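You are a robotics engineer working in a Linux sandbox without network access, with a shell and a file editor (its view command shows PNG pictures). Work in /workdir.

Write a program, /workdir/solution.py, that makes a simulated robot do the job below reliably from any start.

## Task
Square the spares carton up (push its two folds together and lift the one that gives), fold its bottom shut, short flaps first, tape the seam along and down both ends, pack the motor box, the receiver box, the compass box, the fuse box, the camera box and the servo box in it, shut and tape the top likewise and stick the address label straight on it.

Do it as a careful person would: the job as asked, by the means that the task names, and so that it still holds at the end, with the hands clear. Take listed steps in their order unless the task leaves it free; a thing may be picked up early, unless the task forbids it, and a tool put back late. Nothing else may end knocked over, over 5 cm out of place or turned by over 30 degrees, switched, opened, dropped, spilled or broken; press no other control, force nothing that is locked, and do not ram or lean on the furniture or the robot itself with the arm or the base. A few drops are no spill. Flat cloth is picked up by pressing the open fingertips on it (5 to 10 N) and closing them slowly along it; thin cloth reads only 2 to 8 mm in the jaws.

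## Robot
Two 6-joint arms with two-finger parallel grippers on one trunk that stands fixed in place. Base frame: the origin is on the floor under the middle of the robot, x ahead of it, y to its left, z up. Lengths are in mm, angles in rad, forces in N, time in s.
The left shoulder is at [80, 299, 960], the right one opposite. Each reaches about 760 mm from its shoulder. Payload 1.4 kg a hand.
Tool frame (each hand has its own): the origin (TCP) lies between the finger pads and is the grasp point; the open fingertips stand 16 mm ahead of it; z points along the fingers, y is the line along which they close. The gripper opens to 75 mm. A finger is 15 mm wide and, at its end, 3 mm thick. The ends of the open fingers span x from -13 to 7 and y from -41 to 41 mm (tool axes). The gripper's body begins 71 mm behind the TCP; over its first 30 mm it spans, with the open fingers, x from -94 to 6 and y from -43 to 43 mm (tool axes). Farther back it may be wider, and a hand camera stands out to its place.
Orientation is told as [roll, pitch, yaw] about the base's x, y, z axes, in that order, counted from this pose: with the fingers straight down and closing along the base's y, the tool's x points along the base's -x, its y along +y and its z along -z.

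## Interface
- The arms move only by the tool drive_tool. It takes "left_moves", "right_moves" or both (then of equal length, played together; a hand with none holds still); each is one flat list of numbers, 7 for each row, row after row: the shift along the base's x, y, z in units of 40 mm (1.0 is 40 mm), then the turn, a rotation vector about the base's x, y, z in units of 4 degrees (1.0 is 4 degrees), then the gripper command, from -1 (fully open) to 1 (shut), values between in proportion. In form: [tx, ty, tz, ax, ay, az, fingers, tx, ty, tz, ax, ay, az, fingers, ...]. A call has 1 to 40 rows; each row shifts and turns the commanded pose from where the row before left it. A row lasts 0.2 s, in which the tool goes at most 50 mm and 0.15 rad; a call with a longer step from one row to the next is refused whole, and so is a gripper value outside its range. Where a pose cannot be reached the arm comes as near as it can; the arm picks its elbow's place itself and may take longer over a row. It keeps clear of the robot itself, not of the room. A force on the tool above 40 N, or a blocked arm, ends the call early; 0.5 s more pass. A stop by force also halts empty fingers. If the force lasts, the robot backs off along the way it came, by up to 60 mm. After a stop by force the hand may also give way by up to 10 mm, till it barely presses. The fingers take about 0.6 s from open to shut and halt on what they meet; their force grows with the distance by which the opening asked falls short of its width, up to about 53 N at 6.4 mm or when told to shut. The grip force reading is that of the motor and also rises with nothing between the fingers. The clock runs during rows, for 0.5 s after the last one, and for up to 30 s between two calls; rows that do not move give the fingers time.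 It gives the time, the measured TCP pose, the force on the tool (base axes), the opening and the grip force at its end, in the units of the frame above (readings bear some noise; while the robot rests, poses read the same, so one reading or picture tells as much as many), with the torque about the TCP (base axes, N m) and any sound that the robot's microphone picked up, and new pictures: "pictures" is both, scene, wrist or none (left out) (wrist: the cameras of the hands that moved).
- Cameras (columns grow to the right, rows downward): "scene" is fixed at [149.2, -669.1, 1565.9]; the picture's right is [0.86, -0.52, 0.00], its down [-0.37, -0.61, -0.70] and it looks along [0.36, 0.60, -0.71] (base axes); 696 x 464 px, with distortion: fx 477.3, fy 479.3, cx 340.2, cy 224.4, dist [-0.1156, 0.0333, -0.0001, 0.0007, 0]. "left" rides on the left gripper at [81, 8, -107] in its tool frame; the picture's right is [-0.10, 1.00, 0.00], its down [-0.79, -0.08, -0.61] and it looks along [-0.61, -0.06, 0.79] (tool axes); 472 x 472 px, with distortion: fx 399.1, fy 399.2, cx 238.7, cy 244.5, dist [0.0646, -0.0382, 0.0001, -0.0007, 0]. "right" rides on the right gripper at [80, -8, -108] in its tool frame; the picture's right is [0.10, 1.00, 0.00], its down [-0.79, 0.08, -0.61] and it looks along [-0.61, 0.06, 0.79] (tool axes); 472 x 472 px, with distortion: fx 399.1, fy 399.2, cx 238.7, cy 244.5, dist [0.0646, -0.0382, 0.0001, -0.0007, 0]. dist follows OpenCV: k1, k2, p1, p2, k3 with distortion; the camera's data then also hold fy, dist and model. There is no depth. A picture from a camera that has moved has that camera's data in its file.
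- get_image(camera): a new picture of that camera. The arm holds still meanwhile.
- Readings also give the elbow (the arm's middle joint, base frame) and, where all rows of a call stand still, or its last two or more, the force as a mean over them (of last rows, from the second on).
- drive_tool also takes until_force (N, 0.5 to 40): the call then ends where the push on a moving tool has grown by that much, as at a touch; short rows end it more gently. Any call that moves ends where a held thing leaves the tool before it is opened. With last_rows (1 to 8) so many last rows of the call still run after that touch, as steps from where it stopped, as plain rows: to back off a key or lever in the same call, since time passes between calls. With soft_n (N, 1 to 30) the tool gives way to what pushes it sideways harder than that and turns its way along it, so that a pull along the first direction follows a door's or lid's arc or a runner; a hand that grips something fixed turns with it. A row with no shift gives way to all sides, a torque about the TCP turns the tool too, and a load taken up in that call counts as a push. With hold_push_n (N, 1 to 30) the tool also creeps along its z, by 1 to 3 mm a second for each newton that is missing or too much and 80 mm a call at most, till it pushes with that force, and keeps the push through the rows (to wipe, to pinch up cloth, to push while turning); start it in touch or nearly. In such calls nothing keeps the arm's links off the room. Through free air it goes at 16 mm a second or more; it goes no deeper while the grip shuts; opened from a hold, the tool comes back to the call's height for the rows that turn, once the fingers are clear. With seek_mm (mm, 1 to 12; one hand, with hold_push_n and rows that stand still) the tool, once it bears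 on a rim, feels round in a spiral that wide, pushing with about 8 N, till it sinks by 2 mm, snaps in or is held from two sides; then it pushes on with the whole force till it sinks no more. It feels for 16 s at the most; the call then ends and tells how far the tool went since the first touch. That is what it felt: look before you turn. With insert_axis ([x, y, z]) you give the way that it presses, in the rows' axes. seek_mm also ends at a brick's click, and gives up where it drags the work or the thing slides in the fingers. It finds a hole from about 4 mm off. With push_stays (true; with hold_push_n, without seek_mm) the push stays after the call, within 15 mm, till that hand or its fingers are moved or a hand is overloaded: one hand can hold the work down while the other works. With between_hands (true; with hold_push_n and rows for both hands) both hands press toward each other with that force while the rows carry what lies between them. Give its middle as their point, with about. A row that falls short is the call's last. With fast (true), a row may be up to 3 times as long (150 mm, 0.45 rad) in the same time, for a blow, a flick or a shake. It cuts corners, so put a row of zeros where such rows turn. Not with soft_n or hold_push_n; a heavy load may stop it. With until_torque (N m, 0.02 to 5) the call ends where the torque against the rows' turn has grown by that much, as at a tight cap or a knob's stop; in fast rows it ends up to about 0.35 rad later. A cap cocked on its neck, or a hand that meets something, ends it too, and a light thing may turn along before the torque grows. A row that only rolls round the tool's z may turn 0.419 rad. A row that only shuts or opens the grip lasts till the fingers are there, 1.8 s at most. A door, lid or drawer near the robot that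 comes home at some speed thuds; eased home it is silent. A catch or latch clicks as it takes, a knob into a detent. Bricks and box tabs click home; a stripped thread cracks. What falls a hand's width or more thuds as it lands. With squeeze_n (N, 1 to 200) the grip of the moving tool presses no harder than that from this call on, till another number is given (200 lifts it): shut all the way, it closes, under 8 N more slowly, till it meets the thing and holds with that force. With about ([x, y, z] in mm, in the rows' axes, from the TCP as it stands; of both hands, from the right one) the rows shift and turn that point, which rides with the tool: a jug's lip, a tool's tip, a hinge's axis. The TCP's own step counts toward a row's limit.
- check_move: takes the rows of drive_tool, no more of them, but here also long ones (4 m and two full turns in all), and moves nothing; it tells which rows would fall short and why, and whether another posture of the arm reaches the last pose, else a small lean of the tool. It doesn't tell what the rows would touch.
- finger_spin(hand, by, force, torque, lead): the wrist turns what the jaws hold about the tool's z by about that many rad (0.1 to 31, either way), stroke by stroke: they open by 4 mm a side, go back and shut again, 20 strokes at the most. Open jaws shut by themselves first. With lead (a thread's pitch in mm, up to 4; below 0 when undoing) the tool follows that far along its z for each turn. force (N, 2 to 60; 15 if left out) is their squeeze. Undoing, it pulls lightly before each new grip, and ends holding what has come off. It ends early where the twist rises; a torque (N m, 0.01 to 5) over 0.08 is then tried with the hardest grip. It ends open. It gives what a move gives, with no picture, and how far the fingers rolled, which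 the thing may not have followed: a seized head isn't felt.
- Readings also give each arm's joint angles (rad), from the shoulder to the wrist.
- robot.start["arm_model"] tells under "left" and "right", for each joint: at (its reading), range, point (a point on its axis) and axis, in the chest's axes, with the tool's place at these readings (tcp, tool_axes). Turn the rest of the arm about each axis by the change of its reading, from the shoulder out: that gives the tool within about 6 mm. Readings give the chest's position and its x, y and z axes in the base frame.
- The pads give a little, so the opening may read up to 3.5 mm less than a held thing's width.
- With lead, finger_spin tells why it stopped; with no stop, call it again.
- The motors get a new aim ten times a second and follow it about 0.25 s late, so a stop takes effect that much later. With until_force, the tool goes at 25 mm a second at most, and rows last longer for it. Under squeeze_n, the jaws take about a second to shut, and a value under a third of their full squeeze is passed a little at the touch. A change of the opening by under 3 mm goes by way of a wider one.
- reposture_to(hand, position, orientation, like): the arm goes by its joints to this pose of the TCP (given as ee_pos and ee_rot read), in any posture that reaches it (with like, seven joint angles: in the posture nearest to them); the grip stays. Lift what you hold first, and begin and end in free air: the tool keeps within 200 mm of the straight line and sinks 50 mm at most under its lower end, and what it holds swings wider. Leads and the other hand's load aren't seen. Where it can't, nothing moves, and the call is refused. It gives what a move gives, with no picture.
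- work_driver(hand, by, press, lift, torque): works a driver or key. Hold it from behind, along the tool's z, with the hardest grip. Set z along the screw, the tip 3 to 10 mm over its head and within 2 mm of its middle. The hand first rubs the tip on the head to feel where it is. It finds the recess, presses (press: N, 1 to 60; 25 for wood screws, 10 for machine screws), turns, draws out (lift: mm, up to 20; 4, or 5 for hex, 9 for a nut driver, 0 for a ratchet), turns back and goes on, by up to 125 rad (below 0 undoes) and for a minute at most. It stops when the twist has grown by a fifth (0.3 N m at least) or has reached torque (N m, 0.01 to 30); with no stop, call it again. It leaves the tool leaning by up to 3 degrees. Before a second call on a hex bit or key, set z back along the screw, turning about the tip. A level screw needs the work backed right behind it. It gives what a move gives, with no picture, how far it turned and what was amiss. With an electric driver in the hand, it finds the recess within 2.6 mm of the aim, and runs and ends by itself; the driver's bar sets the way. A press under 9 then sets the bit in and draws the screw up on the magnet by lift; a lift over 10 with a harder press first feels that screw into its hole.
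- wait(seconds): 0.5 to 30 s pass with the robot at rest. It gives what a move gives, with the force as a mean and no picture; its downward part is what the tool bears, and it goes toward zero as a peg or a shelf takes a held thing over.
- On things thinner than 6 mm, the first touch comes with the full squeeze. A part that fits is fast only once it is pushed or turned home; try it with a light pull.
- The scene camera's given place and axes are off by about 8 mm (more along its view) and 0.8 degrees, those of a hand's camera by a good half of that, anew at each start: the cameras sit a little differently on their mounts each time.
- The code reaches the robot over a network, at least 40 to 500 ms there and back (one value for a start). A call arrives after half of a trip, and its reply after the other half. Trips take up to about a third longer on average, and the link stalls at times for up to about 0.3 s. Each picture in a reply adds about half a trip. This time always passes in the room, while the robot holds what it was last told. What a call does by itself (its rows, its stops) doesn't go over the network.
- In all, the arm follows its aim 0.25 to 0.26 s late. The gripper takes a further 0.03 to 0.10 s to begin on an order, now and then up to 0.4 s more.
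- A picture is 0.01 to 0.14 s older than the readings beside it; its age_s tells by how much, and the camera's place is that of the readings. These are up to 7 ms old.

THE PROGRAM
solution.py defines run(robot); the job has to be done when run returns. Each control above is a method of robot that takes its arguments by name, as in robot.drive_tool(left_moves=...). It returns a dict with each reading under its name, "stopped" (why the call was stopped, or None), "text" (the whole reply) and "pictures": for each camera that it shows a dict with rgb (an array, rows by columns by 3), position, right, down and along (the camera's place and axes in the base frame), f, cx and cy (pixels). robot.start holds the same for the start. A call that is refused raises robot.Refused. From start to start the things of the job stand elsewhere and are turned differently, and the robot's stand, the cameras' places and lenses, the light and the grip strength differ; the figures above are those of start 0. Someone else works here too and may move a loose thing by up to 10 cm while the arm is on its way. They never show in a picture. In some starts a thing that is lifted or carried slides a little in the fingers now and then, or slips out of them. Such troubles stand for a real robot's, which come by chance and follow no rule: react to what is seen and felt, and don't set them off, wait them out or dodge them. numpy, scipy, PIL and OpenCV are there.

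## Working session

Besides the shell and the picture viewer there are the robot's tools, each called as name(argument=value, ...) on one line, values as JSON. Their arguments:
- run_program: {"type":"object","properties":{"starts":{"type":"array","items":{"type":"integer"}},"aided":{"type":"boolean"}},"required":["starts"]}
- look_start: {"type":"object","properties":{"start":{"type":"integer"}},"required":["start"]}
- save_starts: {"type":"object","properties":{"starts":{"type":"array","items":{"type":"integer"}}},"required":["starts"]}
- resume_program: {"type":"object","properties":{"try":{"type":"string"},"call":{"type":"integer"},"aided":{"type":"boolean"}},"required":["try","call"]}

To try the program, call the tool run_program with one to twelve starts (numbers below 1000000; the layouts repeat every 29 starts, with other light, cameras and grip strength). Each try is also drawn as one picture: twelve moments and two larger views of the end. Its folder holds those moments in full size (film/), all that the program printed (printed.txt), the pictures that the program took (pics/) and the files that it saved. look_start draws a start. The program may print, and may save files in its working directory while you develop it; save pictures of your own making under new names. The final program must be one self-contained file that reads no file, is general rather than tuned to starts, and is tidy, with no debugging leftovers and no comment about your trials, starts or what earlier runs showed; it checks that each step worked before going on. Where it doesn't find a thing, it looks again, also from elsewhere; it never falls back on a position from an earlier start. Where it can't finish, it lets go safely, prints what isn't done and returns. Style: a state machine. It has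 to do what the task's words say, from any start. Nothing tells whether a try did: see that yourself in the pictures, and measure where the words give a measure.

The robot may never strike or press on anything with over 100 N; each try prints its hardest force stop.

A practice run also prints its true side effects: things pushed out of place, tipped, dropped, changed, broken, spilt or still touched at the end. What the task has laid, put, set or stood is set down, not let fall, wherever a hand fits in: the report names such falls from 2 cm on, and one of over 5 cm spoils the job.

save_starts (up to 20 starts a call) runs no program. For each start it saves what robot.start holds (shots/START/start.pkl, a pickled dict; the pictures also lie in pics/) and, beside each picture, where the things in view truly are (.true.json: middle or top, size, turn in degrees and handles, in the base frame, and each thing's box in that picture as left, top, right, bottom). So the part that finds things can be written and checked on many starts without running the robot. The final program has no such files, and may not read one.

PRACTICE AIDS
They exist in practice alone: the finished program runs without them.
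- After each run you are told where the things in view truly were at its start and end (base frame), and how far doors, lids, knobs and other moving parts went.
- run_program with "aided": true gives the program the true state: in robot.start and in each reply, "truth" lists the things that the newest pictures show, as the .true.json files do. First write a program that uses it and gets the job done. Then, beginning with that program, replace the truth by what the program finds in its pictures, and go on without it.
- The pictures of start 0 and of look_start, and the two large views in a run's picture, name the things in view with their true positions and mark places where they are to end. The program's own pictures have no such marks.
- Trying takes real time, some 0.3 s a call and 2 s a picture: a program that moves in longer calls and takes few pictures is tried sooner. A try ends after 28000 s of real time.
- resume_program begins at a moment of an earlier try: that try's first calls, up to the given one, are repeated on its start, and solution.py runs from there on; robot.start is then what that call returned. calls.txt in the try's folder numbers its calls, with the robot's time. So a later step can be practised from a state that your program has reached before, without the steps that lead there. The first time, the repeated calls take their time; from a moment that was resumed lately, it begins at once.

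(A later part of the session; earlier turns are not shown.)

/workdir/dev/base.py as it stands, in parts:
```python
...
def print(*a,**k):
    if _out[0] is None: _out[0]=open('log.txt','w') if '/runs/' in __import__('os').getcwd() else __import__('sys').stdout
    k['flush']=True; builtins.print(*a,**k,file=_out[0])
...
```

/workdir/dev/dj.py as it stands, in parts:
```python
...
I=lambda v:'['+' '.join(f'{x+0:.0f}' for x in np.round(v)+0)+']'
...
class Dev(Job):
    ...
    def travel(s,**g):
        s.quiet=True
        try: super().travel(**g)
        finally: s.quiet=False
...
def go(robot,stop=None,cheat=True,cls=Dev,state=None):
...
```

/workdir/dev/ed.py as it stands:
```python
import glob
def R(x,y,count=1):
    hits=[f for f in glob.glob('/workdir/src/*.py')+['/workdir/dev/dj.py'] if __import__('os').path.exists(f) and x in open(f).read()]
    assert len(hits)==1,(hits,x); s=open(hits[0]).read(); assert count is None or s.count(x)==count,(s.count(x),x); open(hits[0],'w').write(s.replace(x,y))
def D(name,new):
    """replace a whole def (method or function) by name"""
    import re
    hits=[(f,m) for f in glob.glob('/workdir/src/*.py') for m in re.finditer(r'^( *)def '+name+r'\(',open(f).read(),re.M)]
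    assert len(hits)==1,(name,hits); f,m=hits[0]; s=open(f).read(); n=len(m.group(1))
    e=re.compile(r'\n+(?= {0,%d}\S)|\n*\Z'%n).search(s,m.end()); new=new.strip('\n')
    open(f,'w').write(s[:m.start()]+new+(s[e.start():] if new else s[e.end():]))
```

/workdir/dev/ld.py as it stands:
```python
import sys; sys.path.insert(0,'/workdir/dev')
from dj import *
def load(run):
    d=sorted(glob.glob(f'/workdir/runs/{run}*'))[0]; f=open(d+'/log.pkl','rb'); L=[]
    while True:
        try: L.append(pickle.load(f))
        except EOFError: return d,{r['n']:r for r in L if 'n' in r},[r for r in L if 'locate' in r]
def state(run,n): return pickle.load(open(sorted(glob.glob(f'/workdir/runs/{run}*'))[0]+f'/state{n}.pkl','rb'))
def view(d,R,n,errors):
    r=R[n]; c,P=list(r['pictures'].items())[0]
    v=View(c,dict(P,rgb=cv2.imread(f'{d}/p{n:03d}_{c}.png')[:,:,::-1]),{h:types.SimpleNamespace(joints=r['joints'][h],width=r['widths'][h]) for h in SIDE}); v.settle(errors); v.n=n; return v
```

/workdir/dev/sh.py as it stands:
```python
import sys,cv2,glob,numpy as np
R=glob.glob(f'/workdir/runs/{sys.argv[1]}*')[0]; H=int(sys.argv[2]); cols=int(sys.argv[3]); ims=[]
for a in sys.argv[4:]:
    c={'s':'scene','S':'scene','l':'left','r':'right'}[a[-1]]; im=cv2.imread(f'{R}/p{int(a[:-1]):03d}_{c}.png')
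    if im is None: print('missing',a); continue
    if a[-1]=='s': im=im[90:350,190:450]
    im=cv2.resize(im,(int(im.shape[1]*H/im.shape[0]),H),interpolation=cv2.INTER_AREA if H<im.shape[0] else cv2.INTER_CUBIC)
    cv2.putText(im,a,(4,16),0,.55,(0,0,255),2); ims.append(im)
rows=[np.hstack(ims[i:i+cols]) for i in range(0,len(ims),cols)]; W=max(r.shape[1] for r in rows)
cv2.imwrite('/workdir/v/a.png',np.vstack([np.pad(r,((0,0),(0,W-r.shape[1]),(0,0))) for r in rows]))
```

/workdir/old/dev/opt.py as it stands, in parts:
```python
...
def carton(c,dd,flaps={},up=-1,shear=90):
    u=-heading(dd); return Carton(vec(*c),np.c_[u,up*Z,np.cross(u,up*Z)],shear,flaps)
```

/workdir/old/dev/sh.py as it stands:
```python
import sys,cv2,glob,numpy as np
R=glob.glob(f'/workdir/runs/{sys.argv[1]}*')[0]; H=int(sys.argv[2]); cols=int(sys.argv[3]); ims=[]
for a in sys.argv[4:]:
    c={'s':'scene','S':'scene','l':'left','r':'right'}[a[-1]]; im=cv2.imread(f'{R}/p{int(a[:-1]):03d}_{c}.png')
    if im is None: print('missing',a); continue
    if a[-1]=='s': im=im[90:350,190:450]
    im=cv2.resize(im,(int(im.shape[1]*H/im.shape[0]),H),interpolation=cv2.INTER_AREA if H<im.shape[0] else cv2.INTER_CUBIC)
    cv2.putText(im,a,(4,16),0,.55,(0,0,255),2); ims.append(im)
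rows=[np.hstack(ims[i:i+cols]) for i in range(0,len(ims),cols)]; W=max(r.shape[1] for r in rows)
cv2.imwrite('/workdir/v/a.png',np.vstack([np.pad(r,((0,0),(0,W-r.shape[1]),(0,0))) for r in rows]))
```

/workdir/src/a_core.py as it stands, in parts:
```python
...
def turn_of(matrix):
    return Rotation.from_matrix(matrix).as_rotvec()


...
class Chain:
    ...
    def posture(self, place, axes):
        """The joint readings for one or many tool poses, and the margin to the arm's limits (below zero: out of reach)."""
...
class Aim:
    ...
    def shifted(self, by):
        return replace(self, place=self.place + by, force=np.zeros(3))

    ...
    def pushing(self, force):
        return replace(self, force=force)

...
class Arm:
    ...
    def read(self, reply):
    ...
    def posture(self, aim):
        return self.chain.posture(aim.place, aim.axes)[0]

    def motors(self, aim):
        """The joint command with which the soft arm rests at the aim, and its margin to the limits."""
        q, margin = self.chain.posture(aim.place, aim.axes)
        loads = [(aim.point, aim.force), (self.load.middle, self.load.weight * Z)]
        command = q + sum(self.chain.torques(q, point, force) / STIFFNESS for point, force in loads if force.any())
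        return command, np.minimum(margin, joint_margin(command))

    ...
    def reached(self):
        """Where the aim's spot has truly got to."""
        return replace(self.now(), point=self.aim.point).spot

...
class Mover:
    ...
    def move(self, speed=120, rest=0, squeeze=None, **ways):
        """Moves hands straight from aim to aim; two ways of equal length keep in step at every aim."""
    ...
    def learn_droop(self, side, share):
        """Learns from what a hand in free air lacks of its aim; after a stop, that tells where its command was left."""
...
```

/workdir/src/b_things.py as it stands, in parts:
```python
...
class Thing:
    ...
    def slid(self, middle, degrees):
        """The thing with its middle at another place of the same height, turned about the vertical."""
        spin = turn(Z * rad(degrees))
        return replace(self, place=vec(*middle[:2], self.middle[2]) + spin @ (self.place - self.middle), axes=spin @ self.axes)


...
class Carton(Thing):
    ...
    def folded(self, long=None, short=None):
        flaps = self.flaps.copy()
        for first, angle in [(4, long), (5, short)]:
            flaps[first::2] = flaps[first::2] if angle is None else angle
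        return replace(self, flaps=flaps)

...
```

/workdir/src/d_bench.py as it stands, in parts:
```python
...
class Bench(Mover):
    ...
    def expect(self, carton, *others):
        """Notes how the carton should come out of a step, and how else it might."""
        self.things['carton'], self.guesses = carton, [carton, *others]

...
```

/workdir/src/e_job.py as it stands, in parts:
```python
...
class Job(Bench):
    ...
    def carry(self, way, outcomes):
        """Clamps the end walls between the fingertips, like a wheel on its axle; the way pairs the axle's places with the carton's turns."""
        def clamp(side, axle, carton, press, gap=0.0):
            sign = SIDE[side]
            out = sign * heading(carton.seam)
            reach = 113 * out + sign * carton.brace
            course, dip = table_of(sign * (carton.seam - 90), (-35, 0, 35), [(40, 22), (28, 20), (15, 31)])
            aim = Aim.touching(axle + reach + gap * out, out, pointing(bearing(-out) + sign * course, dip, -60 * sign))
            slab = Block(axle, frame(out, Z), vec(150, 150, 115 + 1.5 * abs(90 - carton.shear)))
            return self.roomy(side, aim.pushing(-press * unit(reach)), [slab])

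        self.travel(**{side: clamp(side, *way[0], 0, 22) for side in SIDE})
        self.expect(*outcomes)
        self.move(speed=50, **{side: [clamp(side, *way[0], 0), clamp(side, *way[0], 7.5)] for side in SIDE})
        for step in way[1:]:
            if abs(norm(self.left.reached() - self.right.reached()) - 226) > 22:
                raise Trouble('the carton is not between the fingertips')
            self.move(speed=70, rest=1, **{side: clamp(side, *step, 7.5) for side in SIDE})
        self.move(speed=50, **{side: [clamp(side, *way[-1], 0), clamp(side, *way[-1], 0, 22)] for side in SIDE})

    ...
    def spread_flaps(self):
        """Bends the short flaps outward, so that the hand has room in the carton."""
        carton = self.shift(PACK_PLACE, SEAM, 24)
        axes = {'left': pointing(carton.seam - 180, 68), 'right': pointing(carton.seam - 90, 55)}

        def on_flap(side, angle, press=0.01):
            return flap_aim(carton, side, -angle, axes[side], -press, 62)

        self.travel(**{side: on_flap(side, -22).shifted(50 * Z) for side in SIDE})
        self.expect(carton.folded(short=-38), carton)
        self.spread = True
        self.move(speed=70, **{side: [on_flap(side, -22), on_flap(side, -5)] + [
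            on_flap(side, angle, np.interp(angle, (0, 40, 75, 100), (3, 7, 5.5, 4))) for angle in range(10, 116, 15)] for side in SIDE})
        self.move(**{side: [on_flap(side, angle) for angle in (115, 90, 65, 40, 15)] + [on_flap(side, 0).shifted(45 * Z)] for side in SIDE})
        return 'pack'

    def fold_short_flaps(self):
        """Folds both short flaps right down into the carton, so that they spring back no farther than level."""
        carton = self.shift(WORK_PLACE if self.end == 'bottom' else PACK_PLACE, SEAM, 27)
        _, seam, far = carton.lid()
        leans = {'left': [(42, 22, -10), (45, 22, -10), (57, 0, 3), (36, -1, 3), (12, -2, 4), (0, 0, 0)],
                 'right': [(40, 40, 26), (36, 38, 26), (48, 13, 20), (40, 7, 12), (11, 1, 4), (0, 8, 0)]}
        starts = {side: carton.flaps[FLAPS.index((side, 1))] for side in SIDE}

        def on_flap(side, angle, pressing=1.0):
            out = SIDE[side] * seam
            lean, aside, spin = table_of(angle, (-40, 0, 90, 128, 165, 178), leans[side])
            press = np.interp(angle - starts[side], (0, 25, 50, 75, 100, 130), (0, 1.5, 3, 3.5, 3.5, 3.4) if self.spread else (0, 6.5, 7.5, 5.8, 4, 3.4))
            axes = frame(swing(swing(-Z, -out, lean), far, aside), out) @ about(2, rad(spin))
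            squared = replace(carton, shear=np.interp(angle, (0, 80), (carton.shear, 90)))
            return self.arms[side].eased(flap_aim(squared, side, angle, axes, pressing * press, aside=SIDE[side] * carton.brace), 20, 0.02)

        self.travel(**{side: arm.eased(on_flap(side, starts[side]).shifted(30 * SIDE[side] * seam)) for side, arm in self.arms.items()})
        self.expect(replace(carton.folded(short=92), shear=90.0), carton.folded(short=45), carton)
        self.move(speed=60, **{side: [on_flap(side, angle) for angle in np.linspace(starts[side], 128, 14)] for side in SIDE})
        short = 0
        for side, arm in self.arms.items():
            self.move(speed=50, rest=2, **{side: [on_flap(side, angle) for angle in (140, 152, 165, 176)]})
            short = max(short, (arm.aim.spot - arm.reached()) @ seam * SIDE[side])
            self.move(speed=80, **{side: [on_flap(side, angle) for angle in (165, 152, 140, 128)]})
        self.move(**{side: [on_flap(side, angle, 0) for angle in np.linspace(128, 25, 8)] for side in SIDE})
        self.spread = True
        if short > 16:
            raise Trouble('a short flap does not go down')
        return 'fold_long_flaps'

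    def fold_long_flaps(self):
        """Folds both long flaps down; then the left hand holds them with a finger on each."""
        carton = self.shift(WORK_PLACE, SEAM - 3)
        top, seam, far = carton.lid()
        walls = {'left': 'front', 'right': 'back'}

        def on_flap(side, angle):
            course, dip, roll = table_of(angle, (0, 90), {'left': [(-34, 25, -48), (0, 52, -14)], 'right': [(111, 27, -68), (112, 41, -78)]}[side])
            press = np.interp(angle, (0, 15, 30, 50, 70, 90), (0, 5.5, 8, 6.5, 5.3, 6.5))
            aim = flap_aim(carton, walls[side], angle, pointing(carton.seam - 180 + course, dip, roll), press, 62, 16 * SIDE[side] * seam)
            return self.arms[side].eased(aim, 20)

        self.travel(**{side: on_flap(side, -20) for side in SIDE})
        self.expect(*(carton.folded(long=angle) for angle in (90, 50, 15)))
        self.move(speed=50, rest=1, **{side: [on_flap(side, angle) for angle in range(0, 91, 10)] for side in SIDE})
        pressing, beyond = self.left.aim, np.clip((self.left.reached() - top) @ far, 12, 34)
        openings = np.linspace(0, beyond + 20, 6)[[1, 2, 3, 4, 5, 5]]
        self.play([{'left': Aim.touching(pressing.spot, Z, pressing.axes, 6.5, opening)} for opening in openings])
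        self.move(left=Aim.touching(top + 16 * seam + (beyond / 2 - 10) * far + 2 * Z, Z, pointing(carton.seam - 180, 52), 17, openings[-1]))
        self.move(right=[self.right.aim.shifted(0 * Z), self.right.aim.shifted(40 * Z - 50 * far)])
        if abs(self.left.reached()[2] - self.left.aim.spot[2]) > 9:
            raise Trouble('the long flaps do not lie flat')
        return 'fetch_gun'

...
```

```bash
cd /workdir && cat > /tmp/b.py <<'EOF'
import sys; sys.path.insert(0,'/workdir/dev')
from ld import *
for n in (92,101,114,120,133,139,175):
    st=state('039_start7',n)
    for h,a in st['arms'].items(): print(n,h,np.degrees(a.trim).round(1),np.degrees(a.posture(a.aim)-a.joints).round(1),a.was_stopped)
d,R,L=load('039_start7')
for n in range(175,184): print(n,R[n].get('left_joint angles'),R[n].get('left_ee_pos'),R[n].get('left_ft_force'))
print(np.degrees(st['arms']['left'].chain.offsets))
EOF
python3 /tmp/b.py; sed -n 175,184p runs/039_start7/calls.txt | cut -c1-150
```

```text
92 left [ 0.1  0.1 -0.5  0.3 -0.1  0. ] [ 0.  -0.2  0.3 -0.4 -0.  -0.2] False
92 right [-0.2  0.1  0.1  0.2  0.1 -0.2] [-0.  -0.3  0.4 -0.7  0.  -0. ] False
101 left [ 0.1  0.1 -0.1  0.1 -0.1  0. ] [ 0.1 -0.4  0.2 -0.1 -0.5 -0.5] False
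101 right [-0.1  0.2 -0.2  0.3  0.1 -0.1] [ 0.4 -0.5  0.   0.   0.4  0.1] False
114 left [-0.  -0.1 -0.2 -0.  -0.1 -0.1] [ 0.1  0.2  0.6  0.1 -0.1  0.3] False
114 right [-0.   0.3 -0.2  0.   0.1  0. ] [ 0.2 -0.3 -0.1  0.  -0.4  0.6] False
120 left [ 0.1 -0.1 -0.2  0.1 -0.2  0. ] [ 0.4 -0.   0.2  0.3 -0.   0.5] False
120 right [-0.   0.3 -0.2  0.1  0.1 -0.1] [ 0.1 -0.   0.1  0.1  0.  -0.3] False
133 left [ 0.  -0.2 -0.1  0.3 -0.2  0.1] [-0.  -0.3  0.2  0.5  0.2 -0.1] False
133 right [ 0.1  0.3 -0.3 -0.  -0.1  0.1] [-0.   0.3 -0.4  0.2 -0.5  0.1] False
139 left [ 0.1 -0.  -0.2  0.2 -0.1  0. ] [ 0.4  0.3  0.1 -0.2  0.2 -0.2] False
139 right [ 0.1  0.3 -0.4  0.2 -0.  -0. ] [ 0.   0.2 -0.2  0.6  0.2 -0.3] False
175 left [-0.1 -0.2 -0.5  0.5  0.  -0.2] [-0.2  0.7 -1.7  3.   1.2 -0.8] False
175 right [ 0.   0.1 -0.3  0.1  0.1 -0. ] [ 0.3 -0.6  1.  -1.3 -0.3  0.6] False
175 [0.726, -0.084, 0.0, 2.135, 0.19, 1.658, -0.33] [380.8, 53.5, 982.0] [0.2, 0.0, 0.1]
176 [0.925, -0.147, 0.0, 1.963, 0.691, 1.854, -0.78] [326.4, 73.0, 1019.5] [-0.2, 1.8, -0.3]
177 None None None
178 [0.927, -0.147, 0.0, 1.963, 0.691, 1.854, -0.78] [325.9, 72.4, 1019.5] [-0.4, -0.8, 0.4]
179 None None None
180 None None None
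181 [0.22, 0.911, 0.0, 0.792, 0.983, 0.468, -0.232] [526.9, 48.3, 987.7] [0.1, 0.1, 1.0]
182 [0.22, 0.915, 0.0, 0.806, 0.976, 0.466, -0.23] [525.8, 48.4, 982.8] [0.0, -0.1, -0.1]
183 [0.565, 0.471, 0.0, 1.47, 0.534, 1.347, -0.105] [466.6, 3.6, 949.3] [-0.6, 5.3, 10.3]
[ 0.05  0.57  0.02 -0.37  0.05 -0.01]
175 345.3 s wait
176 347.4 s drive_tool
177 347.6 s get_image
178 350.5 s drive_tool
179 350.7 s get_image
180 351.0 s get_image
181 355.3 s drive_tool
182 358.9 s drive_tool
183 364.0 s drive_tool
184 365.9 s drive_tool
```

```bash
cd /workdir && cat > /tmp/e.py <<'EOF'
import sys; sys.path.insert(0,'/workdir/dev')
from ed import *
D('home_in','''
    def home_in(self, *sides):
        """Makes up for what hands in free air still lack of their aims."""
        for _ in range(2):
            astray = {side: self.arms[side].aim for side in sides if norm(self.arms[side].reached() - self.arms[side].aim.spot) > 1.5}
            for side in astray:
                self.learn_droop(side, 0.9)
            if astray:
                self.move(rest=1, **astray)
''')
R("""        self.travel(**{side: on_flap(side, -20) for side in SIDE})
        self.expect(*(carton.folded(long=angle) for angle in (90, 50, 15)))
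        self.move(speed=50, rest=1, **{side: [on_flap(side, angle) for angle in range(0, 91, 10)] for side in SIDE})
""","""        starts = {side: carton.flaps[FLAPS.index((wall, 1))] for side, wall in walls.items()}
        ways = {side: [on_flap(side, angle) for angle in np.linspace(starts[side], 90, 10)] for side in SIDE}
        self.travel(**{side: on_flap(side, starts[side] - 20).shifted(0 * Z) for side in SIDE})
        self.home_in(*SIDE)
        self.expect(*(carton.folded(long=angles) for angles in (90, 50, 15, (50, 15), (15, 50))))
        last, first = sorted(SIDE, key=starts.get)
        if starts[first] - starts[last] > 15:
            self.move(speed=50, **{first: ways[first], last: [ways[last][0].pushing(aim.force * (-1, -1, 0)) for aim in ways[first]]})
            ways[first] = [ways[first][-1].pushing(aim.force * (-1, -1, 0) - 16 * Z) for aim in ways[last]]
        self.move(speed=50, rest=1, **ways)
""")
R("""        self.expect(replace(carton.folded(short=92), shear=90.0)""","""        self.home_in(*SIDE)
        self.expect(replace(carton.folded(short=92), shear=90.0)""")
R("""        self.expect(*outcomes)
""","""        self.home_in(*SIDE)
        self.expect(*outcomes)
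""")
R("self.expect(carton.folded(short=-38), carton)","self.expect(carton.folded(short=-55), carton.folded(short=-25), carton)")
EOF
python3 /tmp/e.py
cat > solution.py <<'EOF'
import sys; sys.path.insert(0,'/workdir/dev')
from dj import *
def run(robot): go(robot,cheat=False,stop=lambda j,s:s=='fetch_gun' and j.end=='bottom')
EOF
```

```text
(no output)
```

resume_program(try="039_start7", call=175, aided=true)

```text
start 7: the program ran to its end; ended at 410 s after 39 calls; force stops 0; side effects: none; picture: runs/042_start7/film.png
truly, at the start (base frame, mm): spares carton middle [299.0, 133.0, 742.0], turned -73.0 degrees; motor box middle [476.0, 552.0, 759.0], turned -139.0 degrees; spares carton inside top [257.0, 121.0, 823.0], turned -73.0 degrees; receiver box middle [349.0, 452.0, 752.0], turned 129.0 degrees; compass box middle [554.0, 183.0, 754.0], turned 64.0 degrees; fuse box middle [513.0, 315.0, 753.0], turned -93.0 degrees; camera box middle [559.0, -8.0, 758.0], turned -17.0 degrees; servo box middle [374.0, 373.0, 754.0], turned -8.0 degrees; address label middle [477.0, -415.0, 815.0], turned -61.0 degrees; spares carton back bottom flap middle [258.0, -46.0, 751.0], turned to 0.0 degrees (shut 90.0, open 0.0); spares carton back wall middle [345.0, -20.0, 751.0], turned to 178.0 degrees (shut 90.0, open 0.0); spares carton front bottom flap middle [212.0, 107.0, 742.0], turned to 0.0 degrees (shut 90.0, open 0.0); spares carton back top flap middle [433.0, 6.0, 751.0], turned to 0.0 degrees (shut 90.0, open 0.0); spares carton left top flap middle [375.0, 187.0, 748.0], turned to 0.0 degrees (shut 90.0, open 0.0); spares carton left bottom flap middle [207.0, 137.0, 748.0], turned to 0.0 degrees (shut 90.0, open 0.0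); spares carton left wall middle [291.0, 162.0, 748.0], turned to 2.0 degrees (shut 90.0, open 0.0)
truly, at the end (base frame, mm): spares carton middle [285.0, -293.0, 871.0], turned -31.0 degrees; motor box middle [476.0, 552.0, 759.0], turned -139.0 degrees; receiver box middle [349.0, 452.0, 752.0], turned 129.0 degrees; compass box middle [231.0, 526.0, 754.0], turned -16.0 degrees; fuse box middle [513.0, 315.0, 753.0], turned -93.0 degrees; camera box middle [555.0, 457.0, 758.0], turned -52.0 degrees; servo box middle [374.0, 373.0, 754.0], turned -8.0 degrees; address label middle [477.0, -415.0, 815.0], turned -61.0 degrees; spares carton back bottom flap middle [373.0, -160.0, 963.0], turned to 6.0 degrees (shut 90.0, open 0.0); spares carton left bottom flap middle [269.0, -189.0, 915.0], turned to 94.6 degrees (shut 90.0, open 0.0); spares carton back wall middle [376.0, -157.0, 871.0], turned to 92.4 degrees (shut 90.0, open 0.0); spares carton left wall middle [235.0, -167.0, 871.0], turned to 87.6 degrees (shut 90.0, open 0.0); spares carton front bottom flap middle [299.0, -271.0, 953.0], turned to 40.5 degrees (shut 90.0, open 0.0); spares carton back top flap middle [375.0, -157.0, 780.0], turned to 0.3 degrees (shut 90.0, open 0.0); spares carton left top flap middle [235.0, -167.0, 784.0], turned to 0.0 degrees (shut 90.0, open 0.0); spares carton right top flap middle [425.0, -283.0, 784.0], turned to 1.0 degrees (shut 90.0, open 0.0)
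truly, parts that move: spares carton back bottom flap turns from 90 (shut) to 0 (open) degrees: 0 at the start, -1.4 to 20.6 on the way, 6 at the end; spares carton back wall turns from 90 (shut) to 0 (open) degrees: 178 at the start, 92.1 to 178 on the way, 92.4 at the end; spares carton front bottom flap turns from 90 (shut) to 0 (open) degrees: 0 at the start, -1.4 to 90.5 on the way, 40.5 at the end; spares carton back top flap turns from 90 (shut) to 0 (open) degrees: 0 at the start, -1.6 to 0.3 on the way, 0.3 at the end; spares carton left top flap turns from 90 (shut) to 0 (open) degrees: 0 at the start, 0 to 0 on the way, 0 at the end; spares carton left bottom flap turns from 90 (shut) to 0 (open) degrees: 0 at the start, 0 to 102.9 on the way, 94.6 at the end; spares carton left wall turns from 90 (shut) to 0 (open) degrees: 2 at the start, 2 to 87.6 on the way, 87.6 at the end; spares carton right bottom flap turns from 90 (shut) to 0 (open) degrees: 102.9 at the start, 93.3 to 102.9 on the way, 93.3 at the end
fold_long_flaps: the long flaps do not lie flat
fold_long_flaps: the carton does not look as it should
```

resume_program(try="041_start4", call=284, aided=true)

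```text
start 4: the program ran to its end; ended at 1116 s after 287 calls; force stops 0; side effects: spares carton front top is still touched; spares tape gun is still touched; picture: runs/043_start4/film.png
truly, at the start (base frame, mm): motor box middle [405.0, 237.0, 759.0], turned -95.0 degrees; spares carton inside top [538.0, 45.0, 823.0], turned -178.0 degrees; receiver box middle [427.0, 394.0, 752.0], turned -6.0 degrees; compass box middle [481.0, 303.0, 754.0], turned 159.0 degrees; fuse box middle [614.0, 260.0, 753.0], turned -144.0 degrees; camera box middle [655.0, 437.0, 758.0], turned 178.0 degrees; servo box middle [513.0, 436.0, 754.0], turned 140.0 degrees; address label middle [676.0, -459.0, 815.0], turned -89.0 degrees; spares carton back top flap middle [384.0, -97.0, 751.0], turned to 0.0 degrees (shut 90.0, open 0.0); spares carton back wall middle [381.0, -6.0, 751.0], turned to 178.0 degrees (shut 90.0, open 0.0); spares carton right bottom flap middle [347.0, 80.0, 745.0], turned to -0.0 degrees (shut 90.0, open 0.0); spares carton back bottom flap middle [377.0, 85.0, 751.0], turned to 0.0 degrees (shut 90.0, open 0.0); spares carton front top flap middle [544.0, -91.0, 742.0], turned to 0.0 degrees (shut 90.0, open 0.0); spares carton left top flap middle [574.0, -86.0, 748.0], turned to 0.0 degrees (shut 90.0, open 0.0); red tape gun middle [502.0, -271.0, 769.0], turned 10.0 degrees; spares carton left wall middle [570.0, 2.0, 748.0], turned to 2.0 degrees (shut 90.0, open 0.0)
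truly, at the end (base frame, mm): spares carton middle [504.0, 22.0, 792.0], turned -59.0 degrees; address label middle [676.0, -459.0, 815.0], turned -89.0 degrees; red tape gun middle [352.0, 122.0, 1011.0], turned -57.0 degrees; spares carton left top flap middle [400.0, 40.0, 836.0], turned to 95.0 degrees (shut 90.0, open 0.0); spares carton left wall middle [378.0, 74.0, 792.0], turned to 87.7 degrees (shut 90.0, open 0.0); spares carton front top flap middle [469.0, 2.0, 843.0], turned to 90.4 degrees (shut 90.0, open 0.0); spares carton back top flap middle [402.0, -46.0, 843.0], turned to 90.3 degrees (shut 90.0, open 0.0); carton leaflet middle [853.0, 74.0, 873.0], turned -88.0 degrees
truly, parts that move: spares carton back top flap turns from 90 (shut) to 0 (open) degrees: 0 at the start, -1 to 90.4 on the way, 90.3 at the end; spares carton back wall turns from 90 (shut) to 0 (open) degrees: 178 at the start, 92.3 to 178 on the way, 92.3 at the end; spares carton right bottom flap turns from 90 (shut) to 0 (open) degrees: -0 at the start, -0 to 92.2 on the way, 89.7 at the end; spares carton back bottom flap turns from 90 (shut) to 0 (open) degrees: 0 at the start, 0 to 90.4 on the way, 90 at the end; spares carton front top flap turns from 90 (shut) to 0 (open) degrees: 0 at the start, 0 to 90.4 on the way, 90.4 at the end; spares carton left top flap turns from 90 (shut) to 0 (open) degrees: 0 at the start, -113.6 to 172 on the way, 95 at the end; spares carton left wall turns from 90 (shut) to 0 (open) degrees: 2 at the start, 2 to 87.7 on the way, 87.7 at the end; spares carton left bottom flap turns from 90 (shut) to 0 (open) degrees: 96.7 at the start, 89.8 to 96.7 on the way, 89.8 at the end
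tape_seam: a move ended early: out of reach
tape_seam: a move ended early: out of reach
tape_seam: a move ended early: out of reach
```

```bash
cd /workdir && dev/ll 042 175 222 200; dev/sm 043
```

```text
--- 042_start7
== fold_long_flaps #175 t=345
 see177 carton[439 -32 872] D123 sh92 fl[0 2 0 -1 -2 92 -2 92] d[1 -1 1]+0 true sh92 fl[. . . 0 -1 103 -1 103] sup0.97/219
 #183 L[524 36 968] e[2 0 -11] F[-5 0 -1] R[358 -103 977] e[1 -2 -2] F[0 -1 0] lb=103 rb=103 
 #184 L[524 37 968] e[2 0 -11] F[-2 0 0] R[357 -102 977] e[0 -2 -3] F[0 0 0] lb=103 rb=103 
 #185 L[467 -1 934] e[19 9 9] F[0 4 11] R[421 -58 914] e[-9 -4 -10] F[-1 -1 5] bb=21 lb=100 rb=100 
 #186 L[437 11 890] e[-11 22 -35] F[0 2 2] w54 bb=9 fb=77 lb=98 rb=99 
 #187 L[392 41 841] e[-44 56 -83] F[0 4 2] w53 bb=8 fb=79 lb=95 rb=94 
 #188 R[387 -79 968] e[-1 2 3] F[1 0 0] bb=8 fb=47 lb=95 rb=93 
!! TROUBLE the long flaps do not lie flat
 #192 L[392 55 1011] e[4 4 -9] F[-2 1 -1] w54 bb=8 fb=46 lb=95 rb=93 
 #193 R[375 -86 997] e[-1 3 6] F[0 0 -1] bb=8 fb=46 lb=95 rb=93 
== fold_long_flaps #196 t=386
 see198 NONE carton[324 -225 871] D148 sh92 fl[0 nan nan 0 6 93 40 95] sup0.15/194
 see203 NONE carton[324 -224 871] D149 sh92 fl[0 nan nan 0 6 93 40 95] sup0.65/162
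 see208 NONE carton[324 -224 871] D149 sh92 fl[0 1 nan 0 6 93 40 95] sup0.55/242
!! TROUBLE the carton does not look as it should
== end #214 t=406
--- 043_start4:  pack #284#302#322#342#358#376 fold_short_flaps #396 fold_long_flaps #407 fetch_gun #434 tape_seam #446 !! TROUBLE out of reach fold_long_flaps #474 fetch_gun #488 tape_seam #500 !! TROUBLE out of reach fold_long_flaps #529 fetch_gun #543 tape_seam #555 !! TROUBLE out of reach end #571
```

```bash
cd /workdir && cat > /tmp/b.py <<'EOF'
import sys; sys.path.insert(0,'/workdir/dev')
from sim import *
from ld import *
st=state('039_start7',175)
d,R,L=load('042')
for n in range(181,186): print(n,R[n].get('left_joint angles'),R[n].get('left_ee_pos'),R[n].get('left_ft_force'))
class S2(Sim):
    def play(s,rows,**o):
        if 'left' in rows[0]:
          for r in (rows[-1:] if s.trav else rows[::3]): a=r['left']; print(I(a.spot),s.left.posture(a),s.left.motors(a),I(a.force),np.degrees(np.arcsin(-a.axes[2,2])).round())
        super().play(rows,**o)
j=S2(7); vars(j).update({k:st[k] for k in('arms','left','right','things')}); j.things['carton']=j.things['carton'].slid((439,-32),123-j.things['carton'].seam); j.state='x'; j.fold_long_flaps()
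st=state('042',196); print(np.degrees(st['left'].trim))
EOF
python3 /tmp/b.py; dev/ll 043 396 462 190
```

```text
181 [0.222, 0.939, 0.0, 0.759, 1.0, 0.468, -0.223] [528.6, 46.9, 983.2] [4.5, -0.6, 0.9]
182 [0.22, 0.941, 0.0, 0.764, 0.997, 0.466, -0.222] [528.4, 47.2, 981.5] [0.2, -0.3, 0.6]
183 [0.213, 0.97, 0.0, 0.728, 1.023, 0.466, -0.267] [532.9, 51.3, 974.6] [-5.1, -0.5, -0.6]
184 [0.213, 0.97, 0.0, 0.728, 1.023, 0.468, -0.265] [532.8, 51.2, 975.0] [-2.2, -0.2, -0.3]
185 [0.56, 0.485, 0.0, 1.443, 0.555, 1.339, -0.126] [469.2, 4.6, 949.4] [0.1, 3.8, 10.7]
[519 39 980] [-0.21  0.99  0.64  1.13 -1.1   0.29] (array([-0.21,  0.99,  0.64,  1.13, -1.1 ,  0.29]), np.float64(0.061193845731668264)) [0 0 0] 25.0
[510 34 981] [-0.23  0.93  0.74  1.06 -1.1   0.27] (array([-0.23,  0.93,  0.74,  1.06, -1.1 ,  0.27]), np.float64(0.12048297604848869)) [0 0 0] 25.0
[496 24 984] [-0.26  0.79  0.96  0.9  -1.05  0.2 ] (array([-0.27,  0.79,  0.97,  0.92, -1.06,  0.19]), np.float64(0.2952924143824907)) [-2 -1 0] 27.0
[487 18 983] [-0.29  0.68  1.13  0.77 -0.96  0.16] (array([-0.32,  0.69,  1.14,  0.83, -1.  ,  0.14]), np.float64(0.46014212598895426)) [-4 -3 -1] 29.0
[478 12 979] [-0.33  0.59  1.26  0.67 -0.85  0.12] (array([-0.37,  0.61,  1.28,  0.77, -0.91,  0.11]), np.float64(0.6174443573364397)) [-5 -4 -3] 33.0
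[465 4 970] [-0.4   0.5   1.39  0.59 -0.69  0.1 ] (array([-0.43,  0.53,  1.42,  0.69, -0.73,  0.09]), np.float64(0.7888450715187326)) [-4 -3 -5] 38.0
[454 -3 953] [-0.48  0.45  1.47  0.55 -0.49  0.09] (array([-0.5 ,  0.48,  1.5 ,  0.63, -0.5 ,  0.08]), np.float64(0.9046321794205496)) [-2 -1 -5] 44.0
[448 -7 935] [-0.55  0.46  1.48  0.56 -0.34  0.08] (array([-0.56,  0.49,  1.51,  0.63, -0.33,  0.08]), np.float64(0.9060580273311559)) [-1 -1 -6] 49.0
[447 -8 924] [-0.58  0.48  1.47  0.58 -0.26  0.08] (array([-0.58,  0.52,  1.5 ,  0.65, -0.24,  0.09]), np.float64(0.8903721164740216)) [0 0 -6] 52.0
[447 -8 924] [-0.59  0.48  1.47  0.57 -0.26  0.08] (array([-0.59,  0.52,  1.5 ,  0.64, -0.24,  0.08]), np.float64(0.8912269328090812)) [0 0 -6] 52.0
[447 -8 924] [-0.61  0.47  1.48  0.57 -0.24  0.05] (array([-0.61,  0.5 ,  1.51,  0.64, -0.23,  0.05]), np.float64(0.8933207110561466)) [0 0 -6] 52.0
[432 -21 927] [-0.63  0.46  1.5   0.56 -0.23  0.1 ] (array([-0.63,  0.51,  1.54,  0.66, -0.21,  0.11]), np.float64(0.8722706586613357)) [0 0 -9] 52.0
[430 -19 924] [-0.65  0.44  1.53  0.54 -0.22  0.27] (array([-0.65,  0.54,  1.61,  0.74, -0.19,  0.27]), np.float64(0.800143238494488)) [0 0 -17] 52.0
[-0.18  1.46 -1.67  1.6   1.12  0.81]
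--- 043_start4
== fold_short_flaps #396 t=736
 #399 L[327 207 871] e[-1 -1 0] F[1 0 -1] R[551 -118 870] e[1 3 2] F[0 0 0] lt=-59 rt=-62 
 #400 R[551 -119 870] e[0 1 1] F[-1 0 0] lt=-59 rt=-62 
 #401 L[411 95 808] e[3 -1 5] F[0 0 3] R[470 -13 802] e[1 -6 -1] F[-4 -1 2] lt=124 rt=126 
 #402 L[386 129 785] e[4 -4 8] F[1 -2 0] lt=172 rt=126 
 #403 L[400 105 797] e[-8 9 -6] F[2 0 1] lt=143 rt=127 
 #404 R[492 -49 776] e[-2 -5 -1] F[0 4 -1] lt=143 rt=172 
 #405 R[472 -21 793] e[3 -14 -10] F[-3 0 0] lt=143 rt=138 
 #406 L[394 118 905] e[1 0 5] F[2 0 0] R[482 -34 898] e[-2 -4 -2] F[2 0 0] lt=95 rt=96 
== fold_long_flaps #407 t=767
 see409 carton[443 44 794] D126 sh87 fl[90 90 90 90 0 92 -1 92] d[0 0 1]+0 true sh88 fl[. 90 90 90 0 96 -1 95] sup0.96/274
 #415 R[516 -69 798] e[-2 0 -3] F[-3 0 -1] lt=95 rt=96 
 #416 R[516 -69 799] e[-1 -1 -2] F[2 0 0] lt=95 rt=96 
 #417 L[385 139 806] e[4 0 4] F[-4 7 0] R[500 -51 804] e[-4 0 2] F[2 -7 0] lt=95 rt=95 
 #418 L[385 109 808] e[2 2 -2] F[-4 7 -1] R[492 -86 804] e[-8 2 -5] F[4 -5 -2] lt=95 rt=95 
 #419 L[391 74 807] e[6 0 3] F[-6 8 2] R[492 -124 804] e[-3 0 0] F[4 -6 -1] lt=95 rt=95 
 #420 L[373 91 804] e[0 -1 1] F[1 -1 -1] R[507 -143 808] e[0 0 4] F[-1 1 0] lt=95 rt=95 
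 see422 carton[438 -25 794] D120 sh88 fl[90 90 90 90 0 92 -1 92] d[0 -1 1]+0 true sh88 fl[. 90 90 . 0 95 -1 95] sup0.94/253
 #428 L[518 44 900] e[-2 0 -2] F[-3 -1 0] R[356 -96 897] e[0 -2 -4] F[0 -1 0] lt=95 rt=95 
 #429 L[521 43 901] e[1 0 -1] F[2 -1 1] R[357 -93 902] e[1 0 0] F[0 1 -1] lt=95 rt=95 
 #430 L[443 2 844] e[-3 1 -2] F[1 -2 5] R[433 -49 847] e[3 3 1] F[1 1 4] bt=85 lt=95 rt=95 
 #431 L[457 14 845] e[12 13 -1] F[3 0 4] w37 bt=85 lt=95 rt=95 
 #432 L[441 1 842] e[12 13 -4] F[3 1 16] w37 lt=95 rt=95 
 #433 R[389 -72 891] e[2 4 5] F[1 0 0] lt=95 rt=95 
== fetch_gun #434 t=834
 see436 carton[436 -26 793] D120 sh87 fl[90 90 90 90 91 92 89 92] d[-2 -2 1]-0 true sh88 fl[. 90 . . 90 95 89 95] sup0.95/222
 see440 gun[423 -444 769] y38 d[0 -2 0]-0 sup0.87/163
 #441 R[566 -396 772] e[1 2 3] F[0 0 1] w75 lt=95 rt=95 
 #442 R[566 -397 769] e[1 1 0] F[0 -1 2] w22 lt=95 rt=95 
 #443 R[567 -400 927] e[3 -1 8] F[0 -1 0] w22 lt=95 rt=95 
 hold#445 gun [2 0 -10] [0 -8 0] d[0 -2 5] sup0.95/222
== tape_seam #446 t=856
 hold#450 gun [0 1 5] [0 3 0] d[2 -1 4] sup0.95/222
 #451 R[506 -145 794] e[0 2 1] F[-1 0 1] w22 lt=95 rt=95 
 #452 R[506 -147 794] e[0 0 0] F[1 0 1] w22 lt=95 rt=95 
 #453 R[497 -134 795] e[-2 1 2] F[2 -5 1] w22 lt=95 rt=95 
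 #454 R[502 -130 846] e[3 5 10] F[4 -4 0] w22 lt=95 rt=95 !! heard: rip
 #455 R[454 -62 858] e[-5 2 1] F[0 1 5] w22 lt=95 rt=95 
 #456 L[452 82 841] e[3 3 -5] F[0 0 18] lt=95 rt=95 
 #457 R[383 68 857] e[-3 7 0] F[-1 -2 4] w22 lt=95 rt=95 !! heard: snap, rip, rip
 #458 R[382 74 861] e[10 -9 72] F[0 -2 1] w22 lt=95 rt=95 !! right hand : row 4 (row 4: the arm would meet the other arm; short by 4.0 mm and 0.017 rad)
!! TROUBLE a move ended early: out of reach
 #462 L[457 96 871] e[3 -2 5] F[0 0 -1] lt=95 rt=95 
```

```bash
cd /workdir && python3 dev/sh.py 040_start7 600 2 184s 198s && python3 - <<'EOF'
import sys; sys.path.insert(0,'/workdir/dev')
from ld import *
st=pickle.load(open('/workdir/shots/7/start.pkl','rb'))
print([ (j['range']) for j in st['arm_model']['left']['joints']] if 'joints' in st['arm_model']['left'] else st['arm_model']['left'])
# least elbow readings seen anywhere
E=[]
for d in sorted(glob.glob('/workdir/runs/03[4-9]*'))+sorted(glob.glob('/workdir/runs/04*')):
    try: _,R,_=load(d.split('/')[-1])
    except Exception: continue
    for n,r in R.items():
        for h in SIDE:
            if r.get(h+'_joint angles'): E.append((r[h+'_joint angles'][3],r[h+'_joint angles'][1],d[14:],n,h,r[h+'_ft_force']))
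E.sort(); print(*E[:40:2],sep='\n')
EOF
```

```text
{'at': [-0.1384, 0.2351, 0.0, 1.66016, 1.24494, 1.57533, -0.14469], 'range': [[-2.58309, 3.01942], [-1.53589, 2.05949], [0.0, 0.0], [0.03491, 3.05433], [-1.53589, 1.53589], [0.03491, 3.10669], [-2.05949, 2.05949]], 'point': [[60.0, 300.0, -40.9], [79.8, 302.7, 0.0], [79.8, 302.7, 0.0], [140.7, 311.2, 256.7], [389.7, 345.9, 235.5], [428.9, 351.4, 161.6], [389.8, 346.1, 126.2]], 'axis': [[0.0, 0.0, -1.0], [-0.1379, 0.9904, 0.0], [0.0, 0.0, 0.0], [-0.1379, 0.9904, 0.0], [-0.1379, 0.9904, 0.0], [0.9904, 0.1379, 0.0015], [-0.0008, -0.0048, 1.0]], 'slides': [False, False, False, False, False, False, False], 'tcp': [345.9, 347.0, -4.8], 'tool_axes': [[-1.0, 0.0064, -0.0008], [0.0064, 1.0, 0.0048], [0.0008, 0.0048, -1.0]]}
(0.311, 1.075, '038_start0', 208, 'right', [1.8, -3.4, 2.2])
(0.501, 1.443, '038_start12', 50, 'left', [-8.7, 3.6, 7.4])
(0.6, 1.194, '038_start0', 54, 'left', [-3.4, -0.3, -0.2])
(0.607, 1.368, '039_start12', 57, 'left', [0.0, -0.1, 0.2])
(0.613, 1.194, '038_start0', 61, 'left', [0.0, -0.8, 0.1])
(0.616, 1.161, '034_start4', 48, 'left', [1.6, 0.6, -0.7])
(0.62, 1.183, '039_start0', 60, 'left', [2.7, 0.6, 0.6])
(0.621, 1.155, '034_start5', 219, 'left', [2.5, -0.7, -1.7])
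(0.625, 1.173, '035_start4', 73, 'left', [-2.8, -0.9, -0.6])
(0.627, 0.874, '043_start4', 301, 'left', [-3.2, 2.2, -1.9])
(0.627, 0.876, '043_start4', 303, 'left', [-1.6, 1.2, -0.7])
(0.637, 1.141, '035_start4', 51, 'left', [-4.6, 0.0, -0.4])
(0.639, 1.229, '038_start12', 51, 'left', [0.8, 0.2, -0.2])
(0.648, 1.134, '034_start4', 53, 'left', [-0.8, -0.3, -0.1])
(0.651, 1.356, '039_start12', 56, 'left', [-4.2, 1.0, 1.0])
(0.658, 1.197, '038_start12', 84, 'left', [-2.3, -0.4, -1.3])
(0.66, 1.197, '038_start12', 82, 'left', [-1.0, -1.2, -0.1])
(0.661, 1.115, '043_start4', 360, 'left', [-3.1, -0.7, -0.5])
(0.665, 0.845, '043_start4', 376, 'left', [-0.3, 0.1, -1.0])
(0.665, 0.853, '041_start4', 293, 'left', [1.3, -0.5, -0.1])
```

View /workdir/v/a.png

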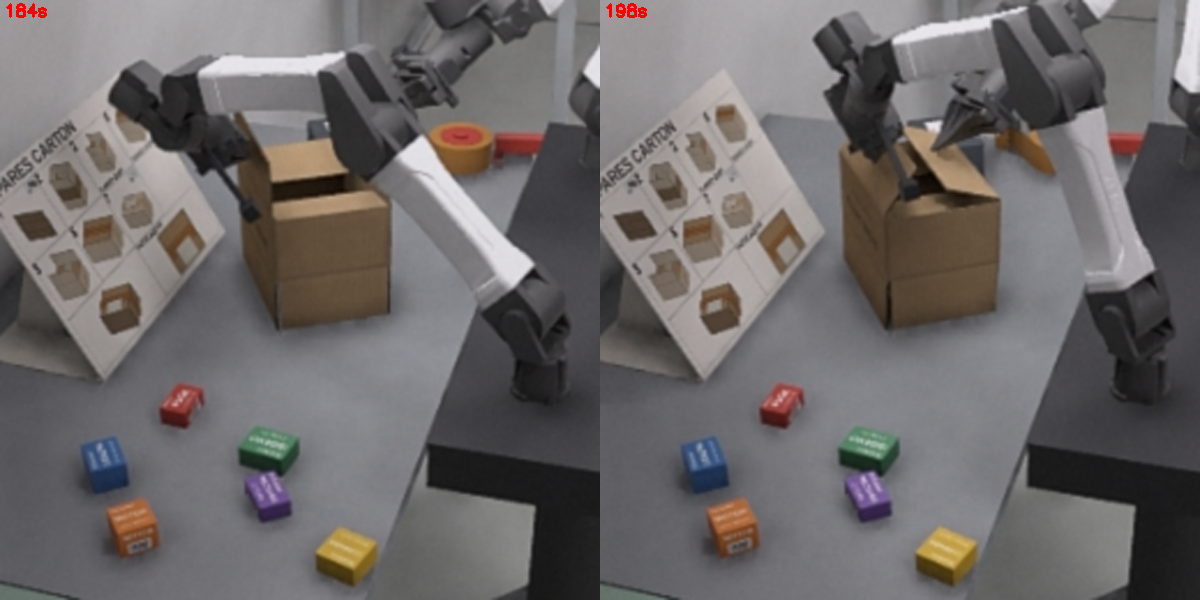

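```bash
cd /workdir && dev/ll 039_start7 139 175 200; python3 - <<'EOF'
import sys; sys.path.insert(0,'/workdir/dev')
from ld import *
for run in ('039_start7','043','039_start0'):
  d,R,L=load(run)
  for f in sorted(glob.glob(d+'/state*.pkl'),key=lambda f:int(f.split('state')[-1][:-4])):
    n=int(f.split('state')[-1][:-4]); st=pickle.load(open(f,'rb')); o=f"{n} {st['state']}"
    for h,a in st['arms'].items():
        a.read(R[n]); o+=f" {I(a.told[0]-a.read_pose[0])} {np.degrees(turn_of(a.told[1]@a.read_pose[1].T)).round(1)}"
    if n>110: print(o)
d,R,L=load('039_start7')
for n in range(168,175): print(n,[l for l in R[n]['text'].split('\n') if not l.startswith(('clock','left_','right_','chest'))])
EOF
```

```text
--- 039_start7
== fold_short_flaps #139 t=255
 #142 L[295 20 887] e[2 -9 8] F[-5 4 0] R[489 -92 869] e[10 7 -10] F[9 -4 0] 
 #143 L[344 41 909] e[11 -9 22] F[-1 2 0] R[493 -96 878] e[0 14 -9] F[0 0 0] th=117 
 #144 L[383 63 892] e[8 -4 10] F[-2 0 0] R[498 -100 875] e[-7 17 -7] F[2 0 0] th=119 
 #145 L[366 84 883] e[3 -2 2] F[0 0 -1] R[515 -135 878] e[-3 0 -3] F[1 0 0] 
 see147 NONE carton[395 -46 871] D107 sh86 fl[nan 1 nan 0 0 1 0 1] sup0.11/300
 see152 carton[393 -44 872] D107 sh86 fl[1 1 0 0 0 9 -1 2] d[3 -9 0]+1 true sh94 fl[. 1 . 0 0 2 0 1] sup0.88/363
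 #158 L[361 62 882] e[1 -1 2] F[-3 10 1] R[425 -151 880] e[-2 1 0] F[3 -10 0] 
 #159 L[364 63 888] e[-3 -4 0] F[-4 7 -2] R[466 -134 887] e[-1 2 0] F[1 -7 0] 
 #160 L[374 64 885] e[-1 -4 4] F[-4 7 0] R[503 -115 881] e[-2 3 0] F[3 -5 0] 
 #161 L[363 85 882] e[0 -1 0] F[1 0 -1] R[518 -136 882] e[1 -1 0] F[-2 0 0] 
 see163 carton[437 -28 872] D126 sh94 fl[1 2 0 -1 -1 2 -1 0] d[1 -1 1]-0 true sh95 fl[. 1 0 0 0 1 0 1] sup0.93/235
 #169 L[401 21 880] e[-1 1 -1] F[0 0 2] R[478 -77 882] e[5 -1 1] F[-3 0 1] lb=131 rb=126 
 #170 L[376 56 859] e[0 -1 3] F[1 -2 0] lb=172 rb=128 
 #171 L[390 29 868] e[-12 9 -13] F[2 -2 0] lb=145 rb=128 
 #172 R[501 -116 854] e[2 -3 -1] F[-1 2 2] lb=146 rb=172 
 #173 R[478 -87 872] e[6 -11 -9] F[2 1 1] lb=145 rb=138 
 #174 L[387 38 980] e[1 -4 2] F[1 -1 0] R[489 -99 978] e[0 -1 0] F[-1 1 -1] lb=103 rb=103 
== fold_long_flaps #175 t=345
114 square_carton [-1 2 -1] [-0.1  0.3 -0.1] [-1 0 2] [ 0.2  0.1 -0. ]
120 stand_carton [-1 0 2] [-0.4 -0.2  0.2] [-1 2 4] [ 0.3 -0.   0.3]
133 stand_carton [-1 -1 2] [-0.4  0.1 -0.1] [0 -3 0] [-0.6  0.3 -0.3]
139 fold_short_flaps [1 0 -1] [-0.   0.3 -0. ] [2 2 1] [-0.3  0.   0.1]
175 fold_long_flaps [-3 3 2] [1.7 1.1 1. ] [1 0 1] [-0.1 -0.4 -0.6]
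193 fold_long_flaps [-1 3 6] [1.4 0.7 0.3] [0 0 2] [ 0.3  0.1 -0.7]
302 pack [0 1 -1] [-0.   0.   0.2] [0 2 -1] [ 0.2 -0.3 -0.1]
322 pack [0 1 5] [-0.4 -0.4  0.1] [1 2 -1] [ 0.1 -0.4 -0.2]
342 pack [1 1 0] [0.1 0.2 0.1] [1 1 -1] [-0.  -0.4 -0.2]
358 pack [1 3 5] [ 0.3 -0.5 -0.1] [1 0 -1] [-0.2 -0.5 -0.3]
376 pack [0 1 5] [-0.5 -0.5  0.2] [1 0 0] [-0.1 -0.5 -0.2]
396 fold_short_flaps [0 3 5] [-0.5 -0.7  0.1] [1 0 0] [-0.2 -0.4 -0.3]
407 fold_long_flaps [-2 2 1] [ 0.5  0.3 -0.1] [0 0 2] [ 0.3 -0.4 -0.3]
434 fetch_gun [-72 43 -69] [11.8 16.  -1.7] [-1 0 0] [ 0.1  0.3 -0.3]
446 tape_seam [-72 43 -69] [11.8 16.1 -1.6] [11 3 19] [ 0.9 -3.9 -0.1]
474 fold_long_flaps [-3 3 -1] [0.  0.1 0.2] [-1 -1 4] [ 0.1 -0.1 -0.8]
488 fetch_gun [-55 46 -71] [12.  13.2 -0.6] [-2 -4 4] [ 0.9  0.5 -0.4]
500 tape_seam [-55 46 -71] [12.  13.1 -0.5] [13 -1 22] [ 1.4 -3.7 -0.5]
529 fold_long_flaps [-1 1 1] [0.2 0.4 0.1] [1 -4 7] [-1.  -0.1 -1.5]
543 fetch_gun [-55 46 -69] [12.4 13.2 -0.6] [-1 -4 5] [ 0.9 -0.2 -1.3]
555 tape_seam [-55 46 -69] [12.4 13.1 -0.5] [12 -2 24] [ 2.1 -3.9 -0.7]
114 square_carton [2 0 3] [-0.2 -0.4 -0.2] [-1 1 1] [0.4 0.1 0.3]
127 square_carton [0 2 -2] [ 0.1  0.5 -0.2] [0 -1 5] [ 0.3 -0.6  0.2]
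133 stand_carton [1 -2 1] [-0.3 -0.1 -0.1] [-4 -1 -1] [-0.   0.1  0.2]
141 stand_carton [0 1 -2] [0.4 0.3 0. ] [-1 1 -1] [0.5 0.1 0.2]
147 fold_short_flaps [-1 -2 3] [-0.5  0.1 -0.3] [-2 1 -1] [ 0.4 -0.1  0.5]
156 fold_long_flaps [-2 0 -1] [0.7 0.6 0.5] [0 -1 1] [ 0.1 -0.7 -0.4]
169 fold_long_flaps [-1 -1 -2] [-0.4  1.   0.2] [0 -1 0] [ 0.   0.1 -0.4]
182 fold_long_flaps [-1 -2 -3] [-0.3  0.7  0.7] [-2 1 -1] [-0.4 -0.1  0.2]
168 ["right joints allow a turn about the tool's z of: [3.84, -0.349]"]
169 ["left joints allow a turn about the tool's z of: [1.745, -2.443]", "right joints allow a turn about the tool's z of: [3.84, -0.349]"]
170 ["left joints allow a turn about the tool's z of: [1.745, -2.443]"]
171 ["left joints allow a turn about the tool's z of: [1.745, -2.443]"]
172 ["right joints allow a turn about the tool's z of: [3.84, -0.349]"]
173 ["right joints allow a turn about the tool's z of: [3.84, -0.349]"]
174 ["left joints allow a turn about the tool's z of: [1.745, -2.443]", "right joints allow a turn about the tool's z of: [3.665, -0.349]"]
```

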